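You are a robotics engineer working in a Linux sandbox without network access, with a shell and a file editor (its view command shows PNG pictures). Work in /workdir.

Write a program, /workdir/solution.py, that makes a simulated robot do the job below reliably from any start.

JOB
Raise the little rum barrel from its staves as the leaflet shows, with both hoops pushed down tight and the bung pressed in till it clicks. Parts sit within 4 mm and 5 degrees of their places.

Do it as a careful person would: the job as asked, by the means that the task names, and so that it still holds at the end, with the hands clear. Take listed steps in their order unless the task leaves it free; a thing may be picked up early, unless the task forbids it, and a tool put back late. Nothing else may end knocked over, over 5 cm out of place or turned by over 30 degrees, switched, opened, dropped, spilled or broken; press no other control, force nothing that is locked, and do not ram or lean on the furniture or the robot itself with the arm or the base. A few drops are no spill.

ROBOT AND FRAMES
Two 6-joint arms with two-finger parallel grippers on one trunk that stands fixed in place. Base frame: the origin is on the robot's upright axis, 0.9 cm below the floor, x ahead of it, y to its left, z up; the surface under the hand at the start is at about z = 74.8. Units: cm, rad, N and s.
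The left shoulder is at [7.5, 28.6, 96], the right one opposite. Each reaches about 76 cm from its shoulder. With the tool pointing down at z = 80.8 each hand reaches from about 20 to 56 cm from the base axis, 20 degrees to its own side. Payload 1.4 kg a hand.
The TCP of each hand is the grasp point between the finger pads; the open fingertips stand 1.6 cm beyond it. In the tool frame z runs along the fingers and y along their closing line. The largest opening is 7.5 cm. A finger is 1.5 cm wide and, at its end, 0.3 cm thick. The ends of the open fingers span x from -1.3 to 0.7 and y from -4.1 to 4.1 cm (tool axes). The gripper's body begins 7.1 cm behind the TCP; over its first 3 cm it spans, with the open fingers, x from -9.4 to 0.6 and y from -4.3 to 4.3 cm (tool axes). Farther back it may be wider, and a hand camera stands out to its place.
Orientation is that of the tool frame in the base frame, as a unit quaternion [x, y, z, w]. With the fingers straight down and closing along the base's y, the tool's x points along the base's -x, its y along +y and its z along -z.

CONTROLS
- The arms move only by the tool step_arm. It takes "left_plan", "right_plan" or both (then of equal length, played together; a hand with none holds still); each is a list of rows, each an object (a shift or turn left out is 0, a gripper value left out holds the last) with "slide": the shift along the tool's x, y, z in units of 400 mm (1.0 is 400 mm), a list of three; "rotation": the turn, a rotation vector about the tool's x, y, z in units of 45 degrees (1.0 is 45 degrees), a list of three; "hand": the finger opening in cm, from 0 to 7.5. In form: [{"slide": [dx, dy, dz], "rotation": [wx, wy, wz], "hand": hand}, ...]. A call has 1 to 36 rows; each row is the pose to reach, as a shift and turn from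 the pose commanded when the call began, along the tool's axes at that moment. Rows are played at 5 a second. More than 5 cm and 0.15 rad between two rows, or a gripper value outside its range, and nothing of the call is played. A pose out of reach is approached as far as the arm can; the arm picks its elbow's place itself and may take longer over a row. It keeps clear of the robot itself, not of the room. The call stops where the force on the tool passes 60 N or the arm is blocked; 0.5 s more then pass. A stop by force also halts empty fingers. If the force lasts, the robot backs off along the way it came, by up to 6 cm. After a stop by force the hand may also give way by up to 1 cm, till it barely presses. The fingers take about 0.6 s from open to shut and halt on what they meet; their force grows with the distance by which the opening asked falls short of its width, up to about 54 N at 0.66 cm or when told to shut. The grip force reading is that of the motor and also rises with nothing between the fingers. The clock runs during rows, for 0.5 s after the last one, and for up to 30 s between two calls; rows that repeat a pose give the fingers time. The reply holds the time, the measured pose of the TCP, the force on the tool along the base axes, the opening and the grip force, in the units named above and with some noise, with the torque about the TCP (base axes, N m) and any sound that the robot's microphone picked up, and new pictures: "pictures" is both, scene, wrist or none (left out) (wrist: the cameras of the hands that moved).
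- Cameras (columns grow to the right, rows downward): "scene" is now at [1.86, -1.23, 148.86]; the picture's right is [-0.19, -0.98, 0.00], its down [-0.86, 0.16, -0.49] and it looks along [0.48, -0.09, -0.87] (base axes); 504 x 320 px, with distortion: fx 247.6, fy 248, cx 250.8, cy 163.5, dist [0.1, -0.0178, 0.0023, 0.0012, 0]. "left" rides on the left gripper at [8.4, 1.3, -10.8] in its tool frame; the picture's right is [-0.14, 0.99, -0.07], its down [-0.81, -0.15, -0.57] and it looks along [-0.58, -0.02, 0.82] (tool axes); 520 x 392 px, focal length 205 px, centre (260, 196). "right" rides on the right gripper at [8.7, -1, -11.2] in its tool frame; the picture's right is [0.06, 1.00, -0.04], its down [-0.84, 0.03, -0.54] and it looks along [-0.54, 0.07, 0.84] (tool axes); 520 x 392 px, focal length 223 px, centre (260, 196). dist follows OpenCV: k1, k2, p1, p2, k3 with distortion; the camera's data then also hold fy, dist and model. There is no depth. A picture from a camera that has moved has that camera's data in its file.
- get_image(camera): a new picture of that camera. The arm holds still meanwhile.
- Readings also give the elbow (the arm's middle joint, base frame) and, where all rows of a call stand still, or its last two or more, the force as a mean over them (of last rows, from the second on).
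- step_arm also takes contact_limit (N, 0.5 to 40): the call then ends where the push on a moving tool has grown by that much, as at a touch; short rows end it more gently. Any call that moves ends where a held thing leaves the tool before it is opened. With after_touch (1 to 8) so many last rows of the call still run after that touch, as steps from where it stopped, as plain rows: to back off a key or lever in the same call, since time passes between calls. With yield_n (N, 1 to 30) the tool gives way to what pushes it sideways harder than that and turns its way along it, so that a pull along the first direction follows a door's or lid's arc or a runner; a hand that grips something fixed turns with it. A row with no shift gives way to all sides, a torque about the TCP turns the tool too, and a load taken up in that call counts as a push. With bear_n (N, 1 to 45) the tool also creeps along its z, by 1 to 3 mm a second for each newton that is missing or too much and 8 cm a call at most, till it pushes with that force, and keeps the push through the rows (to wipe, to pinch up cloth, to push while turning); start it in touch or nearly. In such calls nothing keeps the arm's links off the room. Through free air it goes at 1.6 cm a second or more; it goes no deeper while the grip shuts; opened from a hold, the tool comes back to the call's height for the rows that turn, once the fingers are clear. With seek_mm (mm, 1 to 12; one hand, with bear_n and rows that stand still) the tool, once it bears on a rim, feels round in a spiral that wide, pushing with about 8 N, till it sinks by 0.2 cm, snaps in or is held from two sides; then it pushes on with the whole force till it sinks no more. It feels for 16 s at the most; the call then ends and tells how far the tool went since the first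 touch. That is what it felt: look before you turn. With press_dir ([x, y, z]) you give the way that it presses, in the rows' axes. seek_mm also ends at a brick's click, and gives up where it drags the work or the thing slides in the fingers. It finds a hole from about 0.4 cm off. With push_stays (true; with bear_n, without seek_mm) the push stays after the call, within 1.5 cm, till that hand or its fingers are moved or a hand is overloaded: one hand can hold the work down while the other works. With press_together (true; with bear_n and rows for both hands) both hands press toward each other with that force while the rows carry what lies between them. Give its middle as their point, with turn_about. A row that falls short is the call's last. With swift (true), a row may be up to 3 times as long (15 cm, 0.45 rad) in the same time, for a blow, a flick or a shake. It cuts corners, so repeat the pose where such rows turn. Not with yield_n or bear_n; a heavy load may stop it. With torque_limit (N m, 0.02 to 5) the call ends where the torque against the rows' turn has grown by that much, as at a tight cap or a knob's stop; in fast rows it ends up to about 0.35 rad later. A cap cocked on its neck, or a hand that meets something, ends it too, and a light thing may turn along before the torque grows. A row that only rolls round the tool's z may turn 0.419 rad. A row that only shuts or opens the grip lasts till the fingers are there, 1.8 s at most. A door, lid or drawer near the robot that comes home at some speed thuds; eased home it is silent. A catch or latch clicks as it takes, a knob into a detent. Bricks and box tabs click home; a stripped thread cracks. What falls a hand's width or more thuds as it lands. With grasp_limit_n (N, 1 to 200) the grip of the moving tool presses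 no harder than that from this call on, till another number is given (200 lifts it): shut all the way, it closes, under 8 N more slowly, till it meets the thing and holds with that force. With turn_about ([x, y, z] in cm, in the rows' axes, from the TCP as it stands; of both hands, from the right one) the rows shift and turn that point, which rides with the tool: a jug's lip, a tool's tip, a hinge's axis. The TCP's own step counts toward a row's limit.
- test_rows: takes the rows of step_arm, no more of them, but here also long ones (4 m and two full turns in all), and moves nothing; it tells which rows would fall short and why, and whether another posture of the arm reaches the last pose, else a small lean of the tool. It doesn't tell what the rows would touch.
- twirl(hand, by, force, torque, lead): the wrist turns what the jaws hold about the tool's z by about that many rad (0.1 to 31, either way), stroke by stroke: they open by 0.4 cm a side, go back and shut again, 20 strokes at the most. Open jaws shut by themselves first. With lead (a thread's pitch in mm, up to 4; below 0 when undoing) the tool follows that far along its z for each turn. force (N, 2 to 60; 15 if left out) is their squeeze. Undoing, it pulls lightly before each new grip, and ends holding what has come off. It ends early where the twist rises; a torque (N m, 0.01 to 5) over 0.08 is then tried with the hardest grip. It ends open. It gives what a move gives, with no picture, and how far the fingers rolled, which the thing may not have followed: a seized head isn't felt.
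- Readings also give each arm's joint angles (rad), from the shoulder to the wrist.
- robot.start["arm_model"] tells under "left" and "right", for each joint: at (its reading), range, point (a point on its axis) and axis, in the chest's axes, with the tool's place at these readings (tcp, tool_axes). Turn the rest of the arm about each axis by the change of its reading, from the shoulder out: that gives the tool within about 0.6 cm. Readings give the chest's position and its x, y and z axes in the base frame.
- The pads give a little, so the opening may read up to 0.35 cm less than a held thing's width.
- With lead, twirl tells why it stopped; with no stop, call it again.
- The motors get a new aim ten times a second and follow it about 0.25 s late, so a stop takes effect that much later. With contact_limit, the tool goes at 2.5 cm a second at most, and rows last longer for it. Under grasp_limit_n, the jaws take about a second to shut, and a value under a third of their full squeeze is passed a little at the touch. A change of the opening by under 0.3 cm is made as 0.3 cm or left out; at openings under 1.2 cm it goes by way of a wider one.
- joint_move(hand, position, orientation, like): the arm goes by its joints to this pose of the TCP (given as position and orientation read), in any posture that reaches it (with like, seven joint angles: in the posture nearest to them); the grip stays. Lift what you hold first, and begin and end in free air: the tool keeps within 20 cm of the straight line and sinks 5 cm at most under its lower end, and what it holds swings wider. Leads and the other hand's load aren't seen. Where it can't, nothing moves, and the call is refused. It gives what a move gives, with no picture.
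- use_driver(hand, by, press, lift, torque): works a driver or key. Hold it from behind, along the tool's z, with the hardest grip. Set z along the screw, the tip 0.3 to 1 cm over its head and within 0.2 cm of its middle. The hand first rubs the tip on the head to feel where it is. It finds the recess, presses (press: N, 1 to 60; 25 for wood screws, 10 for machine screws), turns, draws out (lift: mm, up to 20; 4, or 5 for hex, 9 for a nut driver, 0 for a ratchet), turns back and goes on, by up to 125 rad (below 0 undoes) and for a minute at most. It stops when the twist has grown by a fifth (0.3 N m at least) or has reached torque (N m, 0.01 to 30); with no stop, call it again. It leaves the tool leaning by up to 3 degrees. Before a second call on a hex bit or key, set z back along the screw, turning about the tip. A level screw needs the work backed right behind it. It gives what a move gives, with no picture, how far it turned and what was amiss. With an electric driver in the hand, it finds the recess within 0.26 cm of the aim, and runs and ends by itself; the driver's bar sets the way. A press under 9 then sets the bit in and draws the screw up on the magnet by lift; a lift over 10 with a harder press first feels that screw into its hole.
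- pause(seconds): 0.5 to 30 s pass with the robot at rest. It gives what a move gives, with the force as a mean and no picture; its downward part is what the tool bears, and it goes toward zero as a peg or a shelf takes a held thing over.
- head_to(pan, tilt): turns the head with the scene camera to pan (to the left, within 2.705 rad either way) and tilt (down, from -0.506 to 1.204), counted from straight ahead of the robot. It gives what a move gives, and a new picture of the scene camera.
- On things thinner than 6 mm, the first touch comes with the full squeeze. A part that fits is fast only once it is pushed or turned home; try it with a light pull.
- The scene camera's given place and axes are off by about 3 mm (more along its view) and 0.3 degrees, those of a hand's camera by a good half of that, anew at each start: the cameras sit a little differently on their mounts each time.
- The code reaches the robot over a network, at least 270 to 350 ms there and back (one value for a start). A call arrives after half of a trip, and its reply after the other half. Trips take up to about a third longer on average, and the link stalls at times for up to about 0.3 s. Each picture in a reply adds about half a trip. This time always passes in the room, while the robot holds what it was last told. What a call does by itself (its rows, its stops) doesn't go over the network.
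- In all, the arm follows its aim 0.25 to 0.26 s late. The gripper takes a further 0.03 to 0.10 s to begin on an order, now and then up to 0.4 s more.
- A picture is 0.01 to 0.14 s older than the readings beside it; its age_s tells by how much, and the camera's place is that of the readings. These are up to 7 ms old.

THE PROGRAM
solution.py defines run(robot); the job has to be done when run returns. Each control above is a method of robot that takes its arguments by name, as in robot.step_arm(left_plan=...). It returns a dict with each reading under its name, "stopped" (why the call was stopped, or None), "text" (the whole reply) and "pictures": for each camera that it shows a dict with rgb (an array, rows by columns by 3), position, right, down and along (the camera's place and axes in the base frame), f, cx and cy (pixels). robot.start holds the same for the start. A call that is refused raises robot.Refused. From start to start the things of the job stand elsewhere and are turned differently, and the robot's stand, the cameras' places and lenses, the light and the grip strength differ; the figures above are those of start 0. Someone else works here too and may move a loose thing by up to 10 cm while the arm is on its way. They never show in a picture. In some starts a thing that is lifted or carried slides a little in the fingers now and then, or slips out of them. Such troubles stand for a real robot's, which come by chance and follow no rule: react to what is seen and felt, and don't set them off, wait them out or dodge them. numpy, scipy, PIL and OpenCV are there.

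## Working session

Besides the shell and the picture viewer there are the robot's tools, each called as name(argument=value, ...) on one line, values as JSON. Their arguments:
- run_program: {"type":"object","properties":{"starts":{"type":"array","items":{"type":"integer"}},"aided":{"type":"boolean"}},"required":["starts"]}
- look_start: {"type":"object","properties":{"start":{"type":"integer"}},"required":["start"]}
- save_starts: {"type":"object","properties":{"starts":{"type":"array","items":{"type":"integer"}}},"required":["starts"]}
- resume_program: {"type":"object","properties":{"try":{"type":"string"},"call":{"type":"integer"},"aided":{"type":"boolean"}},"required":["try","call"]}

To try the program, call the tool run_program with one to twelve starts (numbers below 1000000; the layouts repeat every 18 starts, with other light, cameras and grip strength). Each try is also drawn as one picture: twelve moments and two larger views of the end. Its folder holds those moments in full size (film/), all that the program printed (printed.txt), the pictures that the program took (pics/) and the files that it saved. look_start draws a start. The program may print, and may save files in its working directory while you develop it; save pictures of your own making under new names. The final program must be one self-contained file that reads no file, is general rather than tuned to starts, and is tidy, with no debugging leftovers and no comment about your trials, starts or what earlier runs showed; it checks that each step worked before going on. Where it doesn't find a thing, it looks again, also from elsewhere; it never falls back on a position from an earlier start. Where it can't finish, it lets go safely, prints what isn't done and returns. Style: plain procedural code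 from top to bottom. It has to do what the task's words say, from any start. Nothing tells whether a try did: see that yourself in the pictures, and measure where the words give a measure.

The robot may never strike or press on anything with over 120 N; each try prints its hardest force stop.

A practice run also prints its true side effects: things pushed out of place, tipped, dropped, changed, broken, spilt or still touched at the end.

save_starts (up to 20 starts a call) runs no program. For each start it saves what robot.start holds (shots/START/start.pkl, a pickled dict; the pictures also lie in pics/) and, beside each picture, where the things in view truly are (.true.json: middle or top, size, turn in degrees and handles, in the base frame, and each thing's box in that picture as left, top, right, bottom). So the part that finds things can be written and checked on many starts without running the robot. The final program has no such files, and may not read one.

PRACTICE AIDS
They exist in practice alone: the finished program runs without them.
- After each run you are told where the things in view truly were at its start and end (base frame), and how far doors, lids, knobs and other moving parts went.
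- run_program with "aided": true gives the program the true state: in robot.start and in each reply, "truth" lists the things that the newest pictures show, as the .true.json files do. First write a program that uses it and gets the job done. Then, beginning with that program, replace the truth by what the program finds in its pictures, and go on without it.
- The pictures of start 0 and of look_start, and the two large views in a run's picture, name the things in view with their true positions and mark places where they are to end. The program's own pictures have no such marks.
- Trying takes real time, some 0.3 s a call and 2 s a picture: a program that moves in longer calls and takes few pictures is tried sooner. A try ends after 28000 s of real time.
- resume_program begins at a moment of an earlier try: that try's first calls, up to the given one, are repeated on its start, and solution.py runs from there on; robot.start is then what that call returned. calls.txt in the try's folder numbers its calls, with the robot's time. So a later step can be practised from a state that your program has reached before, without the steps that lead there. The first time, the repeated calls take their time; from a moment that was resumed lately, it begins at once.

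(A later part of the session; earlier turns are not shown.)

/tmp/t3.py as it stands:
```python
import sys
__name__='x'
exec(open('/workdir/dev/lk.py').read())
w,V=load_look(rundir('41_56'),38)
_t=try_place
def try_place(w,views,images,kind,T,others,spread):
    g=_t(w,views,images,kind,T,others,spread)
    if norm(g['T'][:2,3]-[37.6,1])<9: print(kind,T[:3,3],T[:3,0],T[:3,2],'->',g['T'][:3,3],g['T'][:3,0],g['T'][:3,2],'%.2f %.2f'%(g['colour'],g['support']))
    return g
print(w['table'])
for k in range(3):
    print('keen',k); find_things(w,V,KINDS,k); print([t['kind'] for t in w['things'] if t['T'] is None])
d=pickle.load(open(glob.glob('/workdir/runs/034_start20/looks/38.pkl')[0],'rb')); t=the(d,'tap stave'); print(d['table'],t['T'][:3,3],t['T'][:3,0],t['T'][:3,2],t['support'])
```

run_program(starts=[158,159,160,161,162,163,164,165,166,167,168,169])

```text
start 158: the program ran to its end; ended at 2992 s after 1458 calls; force stops 0; side effects: none; picture: runs/057_start158/film.png
truly, at the start (base frame, cm): barrel foot middle [58.7, -0.7, 77.1], turned 107.0 degrees; tap stave middle [51.5, 21.2, 82.8], turned 0.0 degrees; oak stave middle [66.0, 23.3, 75.7], turned -159.0 degrees; oak stave middle [29.8, 17.3, 75.7], turned 48.0 degrees; oak stave middle [45.2, 35.6, 75.6], turned 2.0 degrees; oak stave middle [36.8, 9.0, 75.9], turned 115.0 degrees; oak stave middle [28.3, -19.0, 75.6], turned -36.0 degrees; oak stave middle [64.2, -31.0, 76.9], turned 14.0 degrees; oak stave middle [60.3, -31.5, 75.7], turned -65.0 degrees; wide hoop middle [55.9, 32.6, 75.3], turned -93.0 degrees; small hoop middle [48.3, -34.3, 75.1], turned -101.0 degrees; barrel head middle [31.2, -1.3, 75.6], turned -2.0 degrees; barrel bung middle [33.7, -22.5,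 75.9], turned -120.0 degrees; stave block middle [47.8, -16.7, 76.0], turned -96.0 degrees; bung block middle [35.4, -29.3, 75.5], turned -58.0 degrees; stave block middle [51.2, 18.2, 76.0], turned -96.0 degrees
truly, at the end (base frame, cm): barrel foot middle [42.4, -2.6, 77.1], turned 158.0 degrees; tap stave middle [45.3, 4.7, 85.2], turned 158.0 degrees; oak stave middle [47.4, 7.9, 75.6], turned -118.0 degrees; oak stave middle [40.0, -8.1, 85.3], turned -23.0 degrees; oak stave middle [40.0, 2.9, 85.3], turned -157.0 degrees; oak stave middle [36.8, -4.9, 85.3], turned -67.0 degrees; oak stave middle [36.8, -0.3, 85.3], turned -112.0 degrees; oak stave middle [44.6, -8.1, 85.3], turned 22.0 degrees; oak stave middle [47.9, -4.9, 85.3], turned 68.0 degrees; wide hoop middle [55.9, 32.7, 75.3], turned -92.0 degrees; small hoop middle [49.1, -34.4, 75.1], turned -99.0 degrees; barrel head middle [36.2, -43.6, 75.6], turned 56.0 degrees; barrel bung middle [33.7, -22.5, 75.9], turned -120.0 degrees; bung block middle [35.4, -29.3, 75.5], turned -58.0 degrees; stave block middle [47.8, -16.7, 76.0], turned -96.0 degrees; stave block middle [51.2, 18.2, 76.0], turned -96.0 degrees
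Trouble: the right arm was stopped: stopped in row 1 (left hand): the held thing left the tool; the commanded pose is now the measured one
Trouble: the oak stave slipped out of the left hand
Trouble: the right arm was stopped: out of reach
Trouble: no hand could take the oak stave as it lay
Trouble: no hand could take the oak stave as it lay
Trouble: no hand could take the oak stave as it lay
Trouble: no hand could take the oak stave as it lay
Trouble: no hand could take the oak stave as it lay
Trouble: no hand could take the oak stave as it lay
Trouble: no hand could take the oak stave as it lay
Trouble: no hand could take the oak stave as it lay
Trouble: no hand could take the oak stave as it lay
Trouble: no hand could take the oak stave as it lay
Not done: stave 8, wide hoop, head, small hoop, bung

start 159: the program ran to its end; ended at 4788 s after 2119 calls; force stops 0; side effects: none; picture: runs/057_start159/film.png
truly, at the start (base frame, cm): barrel foot middle [41.9, -1.6, 77.1], turned -103.0 degrees; tap stave middle [27.8, 27.2, 75.7], turned 148.0 degrees; oak stave middle [58.6, 0.5, 75.7], turned 178.0 degrees; oak stave middle [24.4, 10.5, 75.7], turned 77.0 degrees; oak stave middle [52.4, 25.6, 75.7], turned 76.0 degrees; oak stave middle [48.6, -27.9, 75.7], turned -61.0 degrees; oak stave middle [28.6, -41.9, 75.7], turned 41.0 degrees; oak stave middle [28.8, -12.8, 75.7], turned -95.0 degrees; oak stave middle [60.0, -26.9, 76.6], turned -143.0 degrees; wide hoop middle [47.8, -40.2, 75.4], turned -76.0 degrees; small hoop middle [42.5, 43.4, 75.3], turned 172.0 degrees; barrel head middle [27.3, -2.0, 75.7], turned -84.0 degrees; barrel bung middle [21.9, -15.7, 75.9], turned -92.0 degrees; bung block middle [35.4, -35.9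, 75.6], turned -67.0 degrees; stave block middle [45.1, -19.2, 76.1], turned -45.0 degrees; stave block middle [41.5, 20.3, 76.1], turned -111.0 degrees
truly, at the end (base frame, cm): barrel foot middle [41.1, -0.8, 77.1], turned -24.0 degrees; tap stave middle [38.3, -7.3, 84.6], turned -23.0 degrees; oak stave middle [46.0, 1.1, 84.7], turned 111.0 degrees; oak stave middle [36.1, 1.3, 84.7], turned -113.0 degrees; oak stave middle [46.0, -3.0, 84.7], turned 67.0 degrees; oak stave middle [36.0, -2.8, 84.7], turned -68.0 degrees; oak stave middle [43.2, 4.1, 84.7], turned 156.0 degrees; oak stave middle [39.0, 4.1, 84.7], turned -158.0 degrees; oak stave middle [43.0, -5.8, 84.7], turned 22.0 degrees; wide hoop middle [41.0, -0.9, 88.3], turned 43.0 degrees; small hoop middle [41.1, -0.9, 92.0], turned 52.0 degrees; barrel head middle [41.0, -0.9, 92.1], turned -159.0 degrees; barrel bung middle [21.9, -15.7, 75.9], turned -92.0 degrees; bung block middle [35.4, -35.9, 75.6], turned -67.0 degrees; stave block middle [41.5, 20.3, 76.1], turned -111.0 degrees; stave block middle [45.1, -19.2, 76.1], turned -45.0 degrees
Trouble: the foot's rivets were not to be seen
Trouble: the head is not where it was thought to be
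Trouble: the foot is not where it was thought to be
Trouble: the left hand missed its grip on the small hoop
Trouble: no foot was found
Trouble: no foot was found
Trouble: no foot was found
Trouble: no foot was found
Trouble: no foot was found
Trouble: no foot was found
Trouble: no foot was found
Trouble: no foot was found
Trouble: no foot was found
Trouble: no foot was found
Not done: foot, stave 1, stave 2, stave 3, stave 4, stave 5, stave 6, stave 7, stave 8, wide hoop, head, small hoop, bung

start 160: the program ran to its end; ended at 2284 s after 1299 calls; force stops 0; side effects: none; picture: runs/057_start160/film.png
truly, at the start (base frame, cm): barrel foot middle [41.5, 0.1, 76.3], turned -100.0 degrees; tap stave middle [26.2, 12.6, 76.5], turned -150.0 degrees; oak stave middle [22.3, 28.3, 74.9], turned -104.0 degrees; oak stave middle [42.3, 17.7, 82.4], turned -66.0 degrees; oak stave middle [55.3, 11.5, 74.9], turned 159.0 degrees; oak stave middle [58.4, -22.8, 75.0], turned 15.0 degrees; oak stave middle [59.4, -5.3, 74.9], turned -23.0 degrees; oak stave middle [45.5, -16.5, 82.4], turned -89.0 degrees; oak stave middle [58.8, -15.8, 76.4], turned -90.0 degrees; wide hoop middle [53.1, -40.0, 74.7], turned -55.0 degrees; small hoop middle [40.3, 36.4, 74.5], turned 64.0 degrees; barrel head middle [23.8, -6.4, 75.0], turned -33.0 degrees; barrel bung middle [26.8, -24.7, 75.2], turned 11.0 degrees; stave block middle [43.5, -16.5, 75.3], turned -88.0 degrees; bung block middle [28.5, -35.8, 74.9], turned -121.0 degrees; stave block middle [40.4, 16.9, 75.3], turned -66.0 degrees
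truly, at the end (base frame, cm): barrel foot middle [41.5, 0.1, 76.3], turned -100.0 degrees; tap stave middle [34.5, 1.3, 83.9], turned -101.0 degrees; oak stave middle [44.5, -4.4, 83.9], turned 34.0 degrees; oak stave middle [37.0, -3.0, 83.9], turned -55.0 degrees; oak stave middle [45.9, 3.1, 83.9], turned 124.0 degrees; oak stave middle [38.4, 4.5, 83.9], turned -146.0 degrees; oak stave middle [46.7, -1.0, 83.9], turned 79.0 degrees; oak stave middle [40.5, -5.2, 83.9], turned -11.0 degrees; oak stave middle [42.5, 5.3, 83.9], turned 170.0 degrees; wide hoop middle [41.4, 0.0, 87.7], turned 25.0 degrees; small hoop middle [41.5, 0.0, 91.1], turned -62.0 degrees; barrel head middle [41.4, 0.0, 91.3], turned -101.0 degrees; barrel bung middle [41.4, 0.0, 92.6], turned -6.0 degrees; bung block middle [28.5, -35.8, 74.9], turned -121.0 degrees; stave block middle [40.4, 16.8, 75.3], turned -66.0 degrees; stave block middle [43.4, -16.5, 75.3], turned -88.0 degrees
Trouble: the right hand stayed 1.4 cm off its aim
Trouble: the oak stave is not where it was thought to be
Trouble: the bung is not where it was thought to be

start 161: the program ran to its end; ended at 4023 s after 1849 calls; force stops 0; side effects: none; picture: runs/057_start161/film.png
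truly, at the start (base frame, cm): barrel foot middle [52.3, -7.1, 76.5], turned 5.0 degrees; tap stave middle [33.5, 23.0, 76.8], turned 59.0 degrees; oak stave middle [63.5, 10.7, 75.0], turned -159.0 degrees; oak stave middle [51.6, 23.0, 75.0], turned 103.0 degrees; oak stave middle [52.4, 14.2, 83.1], turned -82.0 degrees; oak stave middle [31.1, -19.4, 75.1], turned 147.0 degrees; oak stave middle [43.7, -21.4, 83.1], turned -94.0 degrees; oak stave middle [32.2, -42.4, 75.0], turned 40.0 degrees; oak stave middle [63.8, -20.4, 76.6], turned -90.0 degrees; wide hoop middle [52.5, 35.1, 74.6], turned -71.0 degrees; small hoop middle [57.7, -35.9, 74.5], turned 15.0 degrees; barrel head middle [33.8, -10.0, 75.0], turned 171.0 degrees; barrel bung middle [31.5, -26.8, 75.2], turned -40.0 degrees; stave block middle [44.3, 13.1, 75.4], turned -82.0 degrees; stave block middle [47.4, -21.7, 75.4], turned -94.0 degrees; bung block middle [36.6, -34.4, 74.9], turned -102.0 degrees
truly, at the end (base frame, cm): barrel foot middle [38.1, -3.6, 76.5], turned -25.0 degrees; tap stave middle [34.8, -10.5, 84.8], turned -25.0 degrees; oak stave middle [32.8, -0.9, 84.8], turned -117.0 degrees; oak stave middle [36.2, 2.1, 84.8], turned -161.0 degrees; oak stave middle [43.9, -1.6, 84.8], turned 109.0 degrees; oak stave middle [32.6, -5.4, 84.8], turned -72.0 degrees; oak stave middle [40.1, -9.1, 84.8], turned 19.0 degrees; oak stave middle [40.8, 1.8, 84.8], turned 154.0 degrees; oak stave middle [43.5, -6.2, 84.8], turned 64.0 degrees; wide hoop middle [38.3, -3.2, 90.3], turned -48.0 degrees; small hoop middle [57.7, -35.9, 74.5], turned 15.0 degrees; barrel head middle [38.4, 42.5, 75.0], turned -130.0 degrees; barrel bung middle [51.6, -12.7, 75.2], turned -71.0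 degrees; bung block middle [36.6, -34.4, 74.9], turned -102.0 degrees; stave block middle [47.4, -21.7, 75.4], turned -94.0 degrees; stave block middle [44.3, 13.0, 75.4], turned -83.0 degrees
Trouble: the left hand missed its grip on the oak stave
Trouble: no hand could take the oak stave as it lay
Trouble: the wide hoop is not where it was thought to be
Trouble: the foot is not where it was thought to be
Trouble: the left hand stayed 1.1 cm off its aim
Trouble: the left hand stayed 2.3 cm off its aim
Trouble: no hand could take the wide hoop as it lay
Trouble: the left hand stayed 1.1 cm off its aim
Trouble: the left hand stayed 2.5 cm off its aim
Trouble: the left hand stayed 1.3 cm off its aim
Trouble: no foot was found
Trouble: a cannot be empty unless no samples are taken
Trouble: no foot was found
Trouble: no foot was found
Not done: foot, stave 1, stave 2, stave 3, stave 4, stave 5, stave 6, stave 7, stave 8, wide hoop, head, small hoop, bung

start 162: the program ran to its end; ended at 3195 s after 1731 calls; force stops 0; side effects: none; picture: runs/057_start162/film.png
truly, at the start (base frame, cm): barrel foot middle [49.0, -12.5, 77.5], turned -20.0 degrees; tap stave middle [34.3, 2.3, 76.5], turned -153.0 degrees; oak stave middle [66.5, 0.7, 76.0], turned -47.0 degrees; oak stave middle [50.0, 7.3, 79.4], turned -20.0 degrees; oak stave middle [67.4, 15.6, 76.0], turned -107.0 degrees; oak stave middle [29.1, -19.1, 76.0], turned -55.0 degrees; oak stave middle [44.9, -30.8, 84.0], turned -103.0 degrees; oak stave middle [46.4, -51.0, 76.7], turned 78.0 degrees; oak stave middle [61.5, -10.2, 76.4], turned -141.0 degrees; wide hoop middle [42.7, 26.5, 75.7], turned -96.0 degrees; small hoop middle [49.1, -51.6, 75.6], turned 148.0 degrees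; barrel head middle [32.7, -9.1, 76.0], turned -89.0 degrees; barrel bung middle [26.5, -44.4, 76.3], turned 42.0 degrees; bung block middle [30.2, -34.7, 75.9], turned -143.0 degrees; stave block middle [48.5, -31.6, 76.5], turned -102.0 degrees; stave block middle [49.0, 4.5, 76.5], turned -100.0 degrees
truly, at the end (base frame, cm): barrel foot middle [35.9, -9.2, 77.5], turned -71.0 degrees; tap stave middle [28.7, -11.6, 85.7], turned -72.0 degrees; oak stave middle [30.7, -6.6, 85.7], turned -116.0 degrees; oak stave middle [33.3, -14.3, 85.7], turned -27.0 degrees; oak stave middle [34.1, -3.8, 85.7], turned -161.0 degrees; oak stave middle [41.4, -7.4, 85.7], turned 108.0 degrees; oak stave middle [37.7, -14.7, 85.7], turned 18.0 degrees; oak stave middle [41.0, -11.8, 85.7], turned 63.0 degrees; oak stave middle [38.5, -4.1, 85.7], turned 153.0 degrees; wide hoop middle [35.9, -9.2, 89.6], turned -54.0 degrees; small hoop middle [35.9, -9.2, 93.3], turned -170.0 degrees; barrel head middle [35.9, -9.2, 93.6], turned 19.0 degrees; barrel bung middle [35.9, -9.2, 94.9], turned -162.0 degrees; bung block middle [30.2, -34.7, 75.9], turned -143.0 degrees; stave block middle [48.5, -31.6, 76.5], turned -102.0 degrees
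Trouble: the right hand stayed 0.8 cm off its aim
Trouble: the left hand stayed 0.9 cm off its aim
Trouble: no hand could take the oak stave as it lay
Trouble: the oak stave slipped out of the left hand
Trouble: the oak stave is not where it was thought to be

start 163: the program ran to its end; ended at 5194 s after 2441 calls; force stops 0; side effects: none; picture: runs/057_start163/film.png
truly, at the start (base frame, cm): barrel foot middle [47.9, -2.4, 77.0], turned 85.0 degrees; tap stave middle [34.3, 29.3, 75.5], turned -174.0 degrees; oak stave middle [42.7, 30.8, 75.5], turned -140.0 degrees; oak stave middle [34.6, 9.5, 75.5], turned 62.0 degrees; oak stave middle [60.1, 10.6, 75.5], turned -97.0 degrees; oak stave middle [46.3, -19.5, 78.8], turned -135.0 degrees; oak stave middle [61.4, -7.6, 75.5], turned 135.0 degrees; oak stave middle [59.6, -32.2, 75.5], turned 125.0 degrees; oak stave middle [26.4, -13.1, 75.5], turned -96.0 degrees; wide hoop middle [56.9, 34.0, 75.2], turned 178.0 degrees; small hoop middle [42.8, -38.2, 75.1], turned -8.0 degrees; barrel head middle [31.1, -1.5, 75.5], turned 84.0 degrees; barrel bung middle [24.3, -25.1, 75.8], turned -61.0 degrees; bung block middle [30.2, -32.8, 75.4], turned -125.0 degrees; stave block middle [53.8, 19.3, 76.0], turned -89.0 degrees; stave block middle [47.0, -20.2, 76.0], turned -97.0 degrees
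truly, at the end (base frame, cm): barrel foot middle [47.9, -2.4, 77.0], turned 85.0 degrees; tap stave middle [55.3, -3.1, 85.1], turned 85.0 degrees; oak stave middle [44.2, 2.0, 85.1], turned -140.0 degrees; oak stave middle [52.3, 1.2, 85.1], turned 130.0 degrees; oak stave middle [48.4, 3.2, 85.1], turned 175.0 degrees; oak stave middle [42.2, -1.9, 85.1], turned -95.0 degrees; wide hoop middle [47.8, -2.5, 89.0], turned 168.0 degrees; small hoop middle [47.8, -2.4, 92.5], turned -30.0 degrees; barrel head middle [47.8, -2.5, 92.9], turned 40.0 degrees; barrel bung middle [49.6, 0.5, 94.4], turned -90.0 degrees; stave block middle [47.0, -20.2, 76.0], turned -97.0 degrees; stave block middle [54.4, 19.8, 76.0], turned -90.0 degrees
Trouble: the oak stave is not where it was thought to be
Trouble: the oak stave is not where it was thought to be
Trouble: the oak stave is not where it was thought to be
Trouble: the oak stave is not where it was thought to be
Trouble: the right arm was stopped: stopped in row 2 (right hand): the held thing left the tool; the commanded pose is now the measured one
Trouble: the right hand missed its grip on the oak stave
Trouble: the left arm was stopped: stopped in row 30 (left hand): the arm was blocked (hand on something outside); the commanded pose is now the measured one
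Trouble: the bung is not where it was thought to be
Trouble: the bung is not where it was thought to be
Trouble: no bung was found
Trouble: no bung was found
Trouble: no bung was found
Trouble: no bung was found
Trouble: no bung was found
Trouble: no bung was found
Trouble: no bung was found
Trouble: no bung was found
Trouble: no bung was found
Trouble: no bung was found
Not done: bung

start 164: the program ran to its end; ended at 2256 s after 1313 calls; force stops 0; side effects: none; picture: runs/057_start164/film.png
truly, at the start (base frame, cm): barrel foot middle [52.7, 2.7, 76.2], turned -92.0 degrees; tap stave middle [39.5, 1.8, 75.9], turned -6.0 degrees; oak stave middle [66.5, 14.0, 74.8], turned 43.0 degrees; oak stave middle [30.0, 18.9, 74.8], turned -31.0 degrees; oak stave middle [36.7, 31.4, 74.8], turned -93.0 degrees; oak stave middle [35.0, -36.1, 74.8], turned 16.0 degrees; oak stave middle [46.7, -39.7, 74.8], turned 165.0 degrees; oak stave middle [69.2, 3.8, 74.8], turned 45.0 degrees; oak stave middle [40.3, -14.6, 74.8], turned 179.0 degrees; wide hoop middle [69.7, -31.4, 74.5], turned -42.0 degrees; small hoop middle [56.7, 38.5, 74.3], turned 178.0 degrees; barrel head middle [37.5, 0.3, 74.8], turned -56.0 degrees; barrel bung middle [31.4, -12.3, 75.0], turned -174.0 degrees; bung block middle [42.6, -29.4, 76.6], turned -110.0 degrees; stave block middle [56.9, -13.0, 75.2], turned -55.0 degrees; stave block middle [48.5, 20.8, 77.4], turned -80.0 degrees
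truly, at the end (base frame, cm): barrel foot middle [37.1, 4.2, 76.2], turned -147.0 degrees; tap stave middle [33.0, 10.2, 84.0], turned -146.0 degrees; oak stave middle [41.7, 7.2, 84.0], turned 123.0 degrees; oak stave middle [31.7, 5.3, 84.0], turned -101.0 degrees; oak stave middle [40.1, -0.4, 84.0], turned 33.0 degrees; oak stave middle [42.5, 3.0, 84.0], turned 78.0 degrees; oak stave middle [36.0, -1.2, 84.0], turned -12.0 degrees; oak stave middle [38.2, 9.6, 84.0], turned 169.0 degrees; oak stave middle [32.5, 1.2, 84.0], turned -57.0 degrees; wide hoop middle [37.1, 4.2, 87.7], turned 53.0 degrees; small hoop middle [37.0, 4.2, 91.1], turned 145.0 degrees; barrel head middle [37.0, 4.2, 91.6], turned -12.0 degrees; barrel bung middle [37.0, 4.2, 92.8], turned 124.0 degrees; bung block middle [42.6, -29.4, 76.6], turned -110.0 degrees; stave block middle [48.5, 20.8, 77.4], turned -80.0 degrees

start 165: the program ran to its end; ended at 3355 s after 1510 calls; force stops 0; side effects: none; picture: runs/057_start165/film.png
truly, at the start (base frame, cm): barrel foot middle [45.2, 3.3, 76.9], turned 6.0 degrees; tap stave middle [31.7, 22.2, 82.9], turned -89.0 degrees; oak stave middle [22.5, 21.7, 75.6], turned 93.0 degrees; oak stave middle [57.3, 33.4, 75.6], turned -56.0 degrees; oak stave middle [58.9, 18.3, 75.5], turned 27.0 degrees; oak stave middle [24.3, -1.2, 75.5], turned 42.0 degrees; oak stave middle [25.1, -13.2, 75.6], turned -149.0 degrees; oak stave middle [57.0, 5.6, 75.5], turned -177.0 degrees; oak stave middle [59.9, -7.7, 75.5], turned 158.0 degrees; wide hoop middle [50.0, -34.1, 75.3], turned 28.0 degrees; small hoop middle [36.1, 41.3, 75.1], turned -139.0 degrees; barrel head middle [25.2, 11.4, 75.6], turned -67.0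 degrees; barrel bung middle [46.7, -20.2, 75.8], turned -70.0 degrees; stave block middle [42.3, 22.5, 75.9], turned -89.0 degrees; bung block middle [33.5, -29.3, 75.5], turned -59.0 degrees; stave block middle [43.2, -12.5, 75.9], turned -89.0 degrees
truly, at the end (base frame, cm): barrel foot middle [39.2, 2.4, 76.9], turned 100.0 degrees; tap stave middle [46.4, 3.7, 84.5], turned 100.0 degrees; oak stave middle [18.4, 18.6, 74.5], turned -77.0 degrees; oak stave middle [34.7, 5.7, 84.6], turned -125.0 degrees; oak stave middle [40.1, -3.0, 84.6], turned 9.0 degrees; oak stave middle [42.5, 6.9, 84.6], turned 144.0 degrees; oak stave middle [33.7, 1.6, 84.6], turned -81.0 degrees; oak stave middle [36.0, -2.1, 84.6], turned -35.0 degrees; oak stave middle [38.3, 7.9, 84.6], turned -171.0 degrees; wide hoop middle [50.0, -34.1, 75.3], turned 28.0 degrees; small hoop middle [36.1, 41.3, 75.1], turned -139.0 degrees; barrel head middle [50.1, 37.5, 75.6], turned 48.0 degrees; barrel bung middle [46.7, -20.2, 75.8], turned -70.0 degrees; bung block middle [33.5, -29.3, 75.5], turned -59.0 degrees; stave block middle [42.3, 22.5, 75.9], turned -89.0 degrees; stave block middle [43.2, -12.5, 75.9], turned -89.0 degrees
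Trouble: the foot's rivets were not to be seen
Trouble: the oak stave slipped out of the left hand
Trouble: no hand could take the oak stave as it lay
Trouble: the left hand missed its grip on the oak stave
Trouble: no oak stave was found
Trouble: no oak stave was found
Trouble: no oak stave was found
Trouble: no oak stave was found
Trouble: no oak stave was found
Trouble: no oak stave was found
Trouble: no oak stave was found
Trouble: no oak stave was found
Trouble: no oak stave was found
Trouble: no oak stave was found
Not done: stave 8, wide hoop, head, small hoop, bung

start 166: the program ran to its end; ended at 3615 s after 1930 calls; force stops 0; side effects: none; picture: runs/057_start166/film.png
truly, at the start (base frame, cm): barrel foot middle [43.8, 11.3, 76.3], turned -67.0 degrees; tap stave middle [26.6, 27.4, 76.8], turned -144.0 degrees; oak stave middle [58.1, 32.6, 75.0], turned -166.0 degrees; oak stave middle [47.2, 37.2, 75.0], turned 71.0 degrees; oak stave middle [33.2, 33.5, 75.2], turned 113.0 degrees; oak stave middle [25.9, -10.1, 75.0], turned 95.0 degrees; oak stave middle [64.2, -9.4, 75.0], turned -28.0 degrees; oak stave middle [55.1, -16.9, 75.0], turned 59.0 degrees; oak stave middle [60.6, 5.1, 75.0], turned -87.0 degrees; wide hoop middle [47.3, 55.5, 74.7], turned 83.0 degrees; small hoop middle [63.7, -29.0, 74.6], turned -114.0 degrees; barrel head middle [28.7, 9.4, 75.0], turned 103.0 degrees; barrel bung middle [44.4, -21.1, 75.2], turned -138.0 degrees; stave block middle [41.8, 27.4, 77.4], turned -82.0 degrees; bung block middle [36.3, -18.7, 74.9], turned -71.0 degrees; stave block middle [46.9, -7.1, 77.4], turned -81.0 degrees
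truly, at the end (base frame, cm): barrel foot middle [43.8, 11.3, 76.3], turned -67.0 degrees; tap stave middle [37.6, 8.8, 83.5], turned -67.0 degrees; oak stave middle [48.5, 9.4, 83.5], turned 68.0 degrees; oak stave middle [39.1, 13.3, 83.5], turned -112.0 degrees; oak stave middle [45.8, 16.0, 83.5], turned 158.0 degrees; oak stave middle [48.5, 13.3, 83.5], turned 113.0 degrees; oak stave middle [41.9, 16.0, 83.5], turned -158.0 degrees; oak stave middle [45.8, 6.7, 83.5], turned 23.0 degrees; oak stave middle [41.9, 6.7, 83.5], turned -22.0 degrees; wide hoop middle [43.8, 11.4, 87.0], turned -4.0 degrees; small hoop middle [43.8, 11.3, 90.2], turned -69.0 degrees; barrel head middle [43.9, 11.3, 90.5], turned 158.0 degrees; barrel bung middle [43.9, 11.3, 91.7], turned 113.0 degrees; stave block middle [41.9, 27.9, 77.4], turned -81.0 degrees; bung block middle [36.2, -18.7, 74.9], turned -69.0 degrees
Trouble: the oak stave is not where it was thought to be
Trouble: the oak stave slipped out of the left hand
Trouble: the oak stave slipped out of the left hand
Trouble: the oak stave slipped out of the left hand
Trouble: no hand could take the oak stave as it lay

start 167: the program ran to its end; ended at 4387 s after 1934 calls; force stops 0; side effects: none; picture: runs/057_start167/film.png
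truly, at the start (base frame, cm): barrel foot middle [44.3, -6.2, 76.8], turned -107.0 degrees; tap stave middle [35.9, 25.6, 75.5], turned -117.0 degrees; oak stave middle [56.2, 21.0, 75.4], turned -132.0 degrees; oak stave middle [64.2, 22.4, 75.6], turned 100.0 degrees; oak stave middle [64.7, 23.0, 76.9], turned -171.0 degrees; oak stave middle [22.1, -12.5, 75.5], turned -5.0 degrees; oak stave middle [55.2, -19.5, 75.4], turned -134.0 degrees; oak stave middle [56.6, -6.4, 75.4], turned -176.0 degrees; oak stave middle [54.1, -28.1, 75.4], turned 17.0 degrees; wide hoop middle [49.1, -52.0, 75.1], turned 34.0 degrees; small hoop middle [45.7, 35.0, 74.9], turned 108.0 degrees; barrel head middle [24.6, -2.6, 75.4], turned -52.0 degrees; barrel bung middle [22.8, -28.8, 75.7], turned -93.0 degrees; stave block middle [40.8, -26.9, 78.1], turned -142.0 degrees; bung block middle [20.6, -36.5, 75.3], turned -93.0 degrees; stave block middle [40.4, 9.0, 75.8], turned -93.0 degrees
truly, at the end (base frame, cm): barrel foot middle [44.3, -6.2, 76.8], turned -107.0 degrees; tap stave middle [36.9, -4.0, 84.8], turned -107.0 degrees; oak stave middle [49.5, -3.5, 84.9], turned 118.0 degrees; oak stave middle [49.8, -8.0, 84.9], turned 72.0 degrees; oak stave middle [47.0, -11.4, 84.9], turned 27.0 degrees; oak stave middle [23.3, -15.2, 75.4], turned -7.0 degrees; oak stave middle [59.2, -14.3, 75.4], turned 175.0 degrees; oak stave middle [39.1, -9.0, 84.9], turned -62.0 degrees; oak stave middle [42.5, -11.8, 84.9], turned -17.0 degrees; wide hoop middle [49.1, -52.0, 75.1], turned 34.0 degrees; small hoop middle [45.7, 35.0, 74.9], turned 108.0 degrees; barrel head middle [23.6, -2.2, 75.4], turned -46.0 degrees; barrel bung middle [22.8, -28.8, 75.7], turned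 -93.0 degrees; stave block middle [40.8, -26.9, 78.1], turned -142.0 degrees; bung block middle [20.6, -36.5, 75.3], turned -93.0 degrees
Trouble: the right arm was stopped: stopped in row 2 (right hand): the held thing left the tool; the commanded pose is now the measured one
Trouble: the right hand missed its grip on the oak stave
Trouble: the left hand missed its grip on the oak stave
Trouble: the right hand stayed 1.3 cm off its aim
Trouble: the oak stave is not where it was thought to be
Trouble: the left hand stayed 1.0 cm off its aim
Trouble: the right hand stayed 1.3 cm off its aim
Trouble: the oak stave slipped out of the right hand
Trouble: no hand could take the oak stave as it lay
Trouble: the right hand stayed 0.9 cm off its aim
Trouble: no hand could take the oak stave as it lay
Trouble: the right hand stayed 0.9 cm off its aim
Trouble: no hand could take the oak stave as it lay
Trouble: the right hand stayed 1.0 cm off its aim
Trouble: no hand could take the oak stave as it lay
Trouble: the right hand stayed 1.2 cm off its aim
Trouble: no hand could take the oak stave as it lay
Trouble: the right hand stayed 0.9 cm off its aim
Trouble: the oak stave slipped out of the right hand
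Trouble: the right arm was stopped: stopped in row 2 (right hand): the held thing left the tool; the commanded pose is now the measured one
Trouble: the right hand missed its grip on the oak stave
Trouble: no hand could take the oak stave as it lay
Trouble: the right hand stayed 0.8 cm off its aim
Not done: stave 7, stave 8, wide hoop, head, small hoop, bung

start 168: the program ran to its end; ended at 2381 s after 1360 calls; force stops 1, the hardest at 60 N; side effects: none; picture: runs/057_start168/film.png
truly, at the start (base frame, cm): barrel foot middle [55.9, -2.9, 77.4], turned -146.0 degrees; tap stave middle [36.8, -0.2, 78.2], turned 121.0 degrees; oak stave middle [52.6, 35.6, 76.0], turned -33.0 degrees; oak stave middle [61.2, 15.6, 76.0], turned -163.0 degrees; oak stave middle [51.6, 14.7, 83.6], turned -92.0 degrees; oak stave middle [47.7, -6.6, 76.9], turned 13.0 degrees; oak stave middle [29.5, -28.1, 76.0], turned 41.0 degrees; oak stave middle [31.6, -37.4, 76.0], turned -133.0 degrees; oak stave middle [34.8, -22.4, 76.0], turned 19.0 degrees; wide hoop middle [34.9, 28.8, 75.7], turned 108.0 degrees; small hoop middle [54.4, -35.5, 75.6], turned -32.0 degrees; barrel head middle [34.8, -6.8, 76.0], turned -75.0 degrees; barrel bung middle [40.8, -43.0, 76.3], turned -157.0 degrees; bung block middle [41.4, -35.4, 75.9], turned -77.0 degrees; stave block middle [43.9, 14.9, 76.4], turned -92.0 degrees; stave block middle [52.6, -21.8, 76.4], turned -87.0 degrees
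truly, at the end (base frame, cm): barrel foot middle [38.3, 0.3, 77.4], turned -89.0 degrees; tap stave middle [31.1, 0.3, 85.2], turned -89.0 degrees; oak stave middle [38.3, 5.8, 85.2], turned -179.0 degrees; oak stave middle [34.4, 4.2, 85.2], turned -134.0 degrees; oak stave middle [34.4, -3.6, 85.2], turned -44.0 degrees; oak stave middle [38.3, -5.2, 85.2], turned 1.0 degrees; oak stave middle [43.8, 0.4, 85.2], turned 91.0 degrees; oak stave middle [42.1, 4.2, 85.2], turned 136.0 degrees; oak stave middle [42.2, -3.5, 85.2], turned 46.0 degrees; wide hoop middle [38.3, 0.4, 89.1], turned -5.0 degrees; small hoop middle [38.3, 0.3, 92.4], turned 51.0 degrees; barrel head middle [38.3, 0.3, 92.9], turned -179.0 degrees; barrel bung middle [38.3, 0.3, 94.1], turned -162.0 degrees; bung block middle [41.4, -35.4, 75.9], turned -77.0 degrees; stave block middle [52.6, -21.8, 76.4], turned -87.0 degrees; stave block middle [43.6, 14.9, 76.4], turned -94.0 degrees
Trouble: the left arm was stopped: stopped in row 5 (left hand): the force on the tool passed its limit at 60 N (the readings are from after the stop); the commanded pose is now the measured one

start 169: the program ran to its end; ended at 6833 s after 3664 calls; force stops 0; side effects: none; picture: runs/057_start169/film.png
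truly, at the start (base frame, cm): barrel foot middle [50.9, -13.5, 77.0], turned -105.0 degrees; tap stave middle [39.7, 11.7, 77.3], turned -62.0 degrees; oak stave middle [67.9, 7.6, 75.8], turned 31.0 degrees; oak stave middle [31.8, -0.8, 75.7], turned -99.0 degrees; oak stave middle [61.8, 13.9, 75.7], turned 109.0 degrees; oak stave middle [65.7, -23.1, 75.7], turned 3.0 degrees; oak stave middle [35.5, -26.4, 75.7], turned 133.0 degrees; oak stave middle [63.3, -39.2, 75.7], turned 105.0 degrees; oak stave middle [26.4, -36.2, 75.7], turned 68.0 degrees; wide hoop middle [44.7, 23.3, 75.4], turned -154.0 degrees; small hoop middle [52.8, -52.1, 75.3], turned 111.0 degrees; barrel head middle [33.6, -11.2, 75.7], turned 124.0 degrees; barrel bung middle [36.8, -40.0, 76.0], turned 110.0 degrees; stave block middle [50.3, 1.3, 76.1], turned -94.0 degrees; stave block middle [48.1, -33.5, 76.1], turned -94.0 degrees; bung block middle [31.0, -45.2, 75.6], turned -60.0 degrees
truly, at the end (base frame, cm): barrel foot middle [43.3, -11.8, 77.0], turned -57.0 degrees; tap stave middle [37.5, -15.5, 84.3], turned -57.0 degrees; oak stave middle [40.2, -7.5, 84.4], turned -145.0 degrees; oak stave middle [42.1, -16.9, 84.4], turned -13.0 degrees; oak stave middle [38.1, -10.8, 84.3], turned -101.0 degrees; oak stave middle [47.4, -8.7, 84.8], turned 127.0 degrees; oak stave middle [46.0, -16.2, 84.4], turned 31.0 degrees; oak stave middle [44.1, -6.6, 84.4], turned 170.0 degrees; oak stave middle [47.7, -12.6, 84.4], turned 79.0 degrees; wide hoop middle [43.2, -11.8, 88.8], turned -136.0 degrees; small hoop middle [52.8, -52.1, 75.3], turned 111.0 degrees; barrel head middle [42.9, -11.6, 92.3], turned -99.0 degrees; barrel bung middle [36.8, -40.0, 76.0], turned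 110.0 degrees; bung block middle [31.0, -45.2, 75.6], turned -60.0 degrees; stave block middle [48.1, -33.5, 76.1], turned -94.0 degrees
Trouble: the oak stave is not where it was thought to be
Trouble: the oak stave is not where it was thought to be
Trouble: no hand could take the oak stave as it lay
Trouble: the head would not go in
Trouble: the head would not go in
Trouble: the head would not go in
Trouble: the head would not go in
Trouble: the head would not go in
Trouble: the head would not go in
Trouble: the head would not go in
Trouble: the head would not go in
Trouble: the head would not go in
Trouble: the head would not go in
Trouble: the head would not go in
Trouble: the head would not go in
Not done: head, small hoop, bung
```

```bash
cd /workdir; cp -r src src_bak057; cat dev/pv.py; cat dev/cr.py; cat dev/pr.py; cat dev/t3.py
```

```text
"""pv.py run cols scale from to [step] [hand] : sheet of the program's own pictures"""
import sys,glob,cv2,numpy as np
D=glob.glob('/workdir/runs/0%s_start%s'%tuple(sys.argv[1].split('_')))[0]
cols,sc=int(sys.argv[2]),float(sys.argv[3])
fs=sorted(glob.glob(D+'/pics/*t.png'),key=lambda f:int(f.split('/')[-1].split('_')[0]))
num=lambda f:int(f.split('/')[-1].split('_')[0])
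if ',' in sys.argv[4]:
    want=[int(x) for x in sys.argv[4].split(',') if x]; fs=[min(fs,key=lambda f:abs(num(f)-k)) for k in want]
else:
    fs=[f for f in fs if int(sys.argv[4])<=num(f)<=int(sys.argv[5]) and (len(sys.argv)<8 or '_'+sys.argv[7] in f.split('/')[-1])][::int(sys.argv[6]) if len(sys.argv)>6 else 1]
ims=[]
for f in fs:
    im=cv2.resize(cv2.imread(f),None,fx=sc,fy=sc,interpolation=cv2.INTER_AREA if sc<1 else cv2.INTER_CUBIC)
    cv2.putText(im,f.split('/')[-1][:-4],(3,14),0,0.5,(0,255,255),1); ims.append(im)
h,w=ims[0].shape[:2]; M=np.zeros((h*((len(ims)+cols-1)//cols),w*cols,3),np.uint8)
for k,i in enumerate(ims): M[h*(k//cols):h*(k//cols+1),w*(k%cols):w*(k%cols+1)]=i
cv2.imwrite('/workdir/pics/m.png',M); print(len(ims),M.shape)
"""cr.py size_cm px cols run:x,y,z:from:to[:step] ... : crops round a place, by the cameras' read poses"""
import sys,glob,json,cv2,numpy as np
cm,px,C=float(sys.argv[1]),int(sys.argv[2]),int(sys.argv[3]); ims=[]
num=lambda f:int(f.split('/')[-1].split('_')[0])
for a in sys.argv[4:]:
    run,p,lo,hi,*st=a.split(':'); p=np.array(p.split(','),float); got=[]
    for f in sorted(glob.glob('/workdir/runs/0%s_start%s/pics/*t.json'%tuple(run.split('_'))),key=num):
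        if not int(lo)<=num(f)<=int(hi): continue
        J=json.load(open(f)); c=np.array([J['right'],J['down'],J['along']])@(p-J['position'])
        u,v=c[:2]/c[2]*J['f']+[260,196]
        if c[2]<3 or c[2]>42 or not(10<u<510 and 10<v<380) or (v>230 and 130<u<400): continue
        n=int(cm*J['f']/c[2]); im=cv2.resize(cv2.getRectSubPix(cv2.imread(f[:-4]+'png'),(n,n),(u,v)),(px,px),interpolation=cv2.INTER_CUBIC)
        im=(255*(im/255.)**0.8).astype(np.uint8); cv2.putText(im,run[3:]+' '+f.split('/')[-1][:-5],(1,10),0,0.38,(0,0,255),1); got.append(im)
    ims+=got[::int(st[0]) if st else 1]
M=np.zeros((px*((len(ims)+C-1)//C),px*C,3),np.uint8)
for k,i in enumerate(ims): M[px*(k//C):px*(k//C+1),px*(k%C):px*(k%C+1)]=i
cv2.imwrite('/workdir/pics/m.png',M); print(len(ims))
exec(open('/workdir/dev/ld.py').read())
import json,copy
def _num(f): return int(f.split('/')[-1].split('_')[0])
def pr_views(w,run,lo,hi,op=0,park=True):
    V=[]
    for f in sorted(glob.glob('/workdir/runs/0%s_start%s/pics/*t.json'%tuple(run.split('_'))),key=_num):
        if not lo<=_num(f)<=hi: continue
        h=f[:-5].split('_')[-1]; p=json.load(open(f)); p['rgb']=cv2.imread(f[:-4]+'png')[...,::-1]
        w['arms'][h]['opening']=op[h] if isinstance(op,dict) else op
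        if park: w['arms'][OTHER[h]]['read']=PARKED.copy()
        note_readings(w,dict(text='',pictures={h:p})); V.append(new_view(w,h,p)|{'call':_num(f)})
    return V
def pr_world(run):
    c='/tmp/pr%s.pkl'%run
    if not os.path.exists(c):
        D='/workdir/runs/0%s_start%s/'%tuple(run.split('_')); st=dict(text='',pictures={})
        if os.path.exists(D+'start.pkl'): st=pickle.load(open(D+'start.pkl','rb'))[0]
        else: st=pickle.load(open('/workdir/shots/%s/start.pkl'%run.split('_')[1],'rb'))
        w=new_world(types.SimpleNamespace(start=st)); w['dbg']=[]; w['robot']=None
        V=pr_views(w,run,1,50,7.5)[:18]; calibrate(w,V); find_table(w,V); find_size(w,V); find_things(w,V,KINDS); take_stock(w,V)
        pickle.dump((w,V),open(c,'wb'))
    return pickle.load(open(c,'rb'))
def pr_barrel(w,V,x,y,yaw,upto=('wide hoop','head','small hoop')):
    F=shift(x,y,w['table'])@spin(EZ,np.radians(yaw-90)); sp=[.01]*3+[.2]*3
    put(w,the(w,'foot'),F,sp); the(w,'foot')['seat']='foot'
    for k,t in enumerate(sorted([t for t in w['things'] if t['kind'] in STAVES],key=lambda t:t['kind']!='tap stave')): put(w,t,F@stave_seat(w,k),sp); t['seat']=k
    for k in upto: put(w,the(w,k),F@seat_of(w,k),sp); the(w,k)['seat']=k
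    fit_world(w,V,(8,4,2),PLAY,60)
exec(open('/workdir/dev/pr.py').read())
def barrel_from(w,V):
    best=[]
    f=the(w,'foot')
    for t in w['things']:
        if t['kind'] in PARTS and t['T'] is not None: lose(t)
    lose(f)
    for k in range(3): find_things(w,V,['foot'],k)
    x,y=f['T'][:2,3]
    [t for t in w['things'] if t['kind']=='oak stave'][0]['kind']='tap stave'
    for yaw in range(0,360,15):
        w2=copy.deepcopy(w); V2=[dict(v) for v in V[::2]]; pr_barrel(w2,V2,x,y,yaw); best.append((sum(t['support'] for t in known(w2)),yaw))
    print(x,y,sorted(best)[-3:]); pr_barrel(w,V,x,y,max(best)[1])
for run,lo,hi in (('49_126',1474,1524),):
    w,_=pr_world(run); V=pr_views(w,run,lo,hi)
    barrel_from(w,V); print([(t['kind'][:4],int(100*t['support']),int(t['shown'])) for t in known(w)])
    pickle.dump((w,V),open('/tmp/b%s.pkl'%run,'wb'))
```

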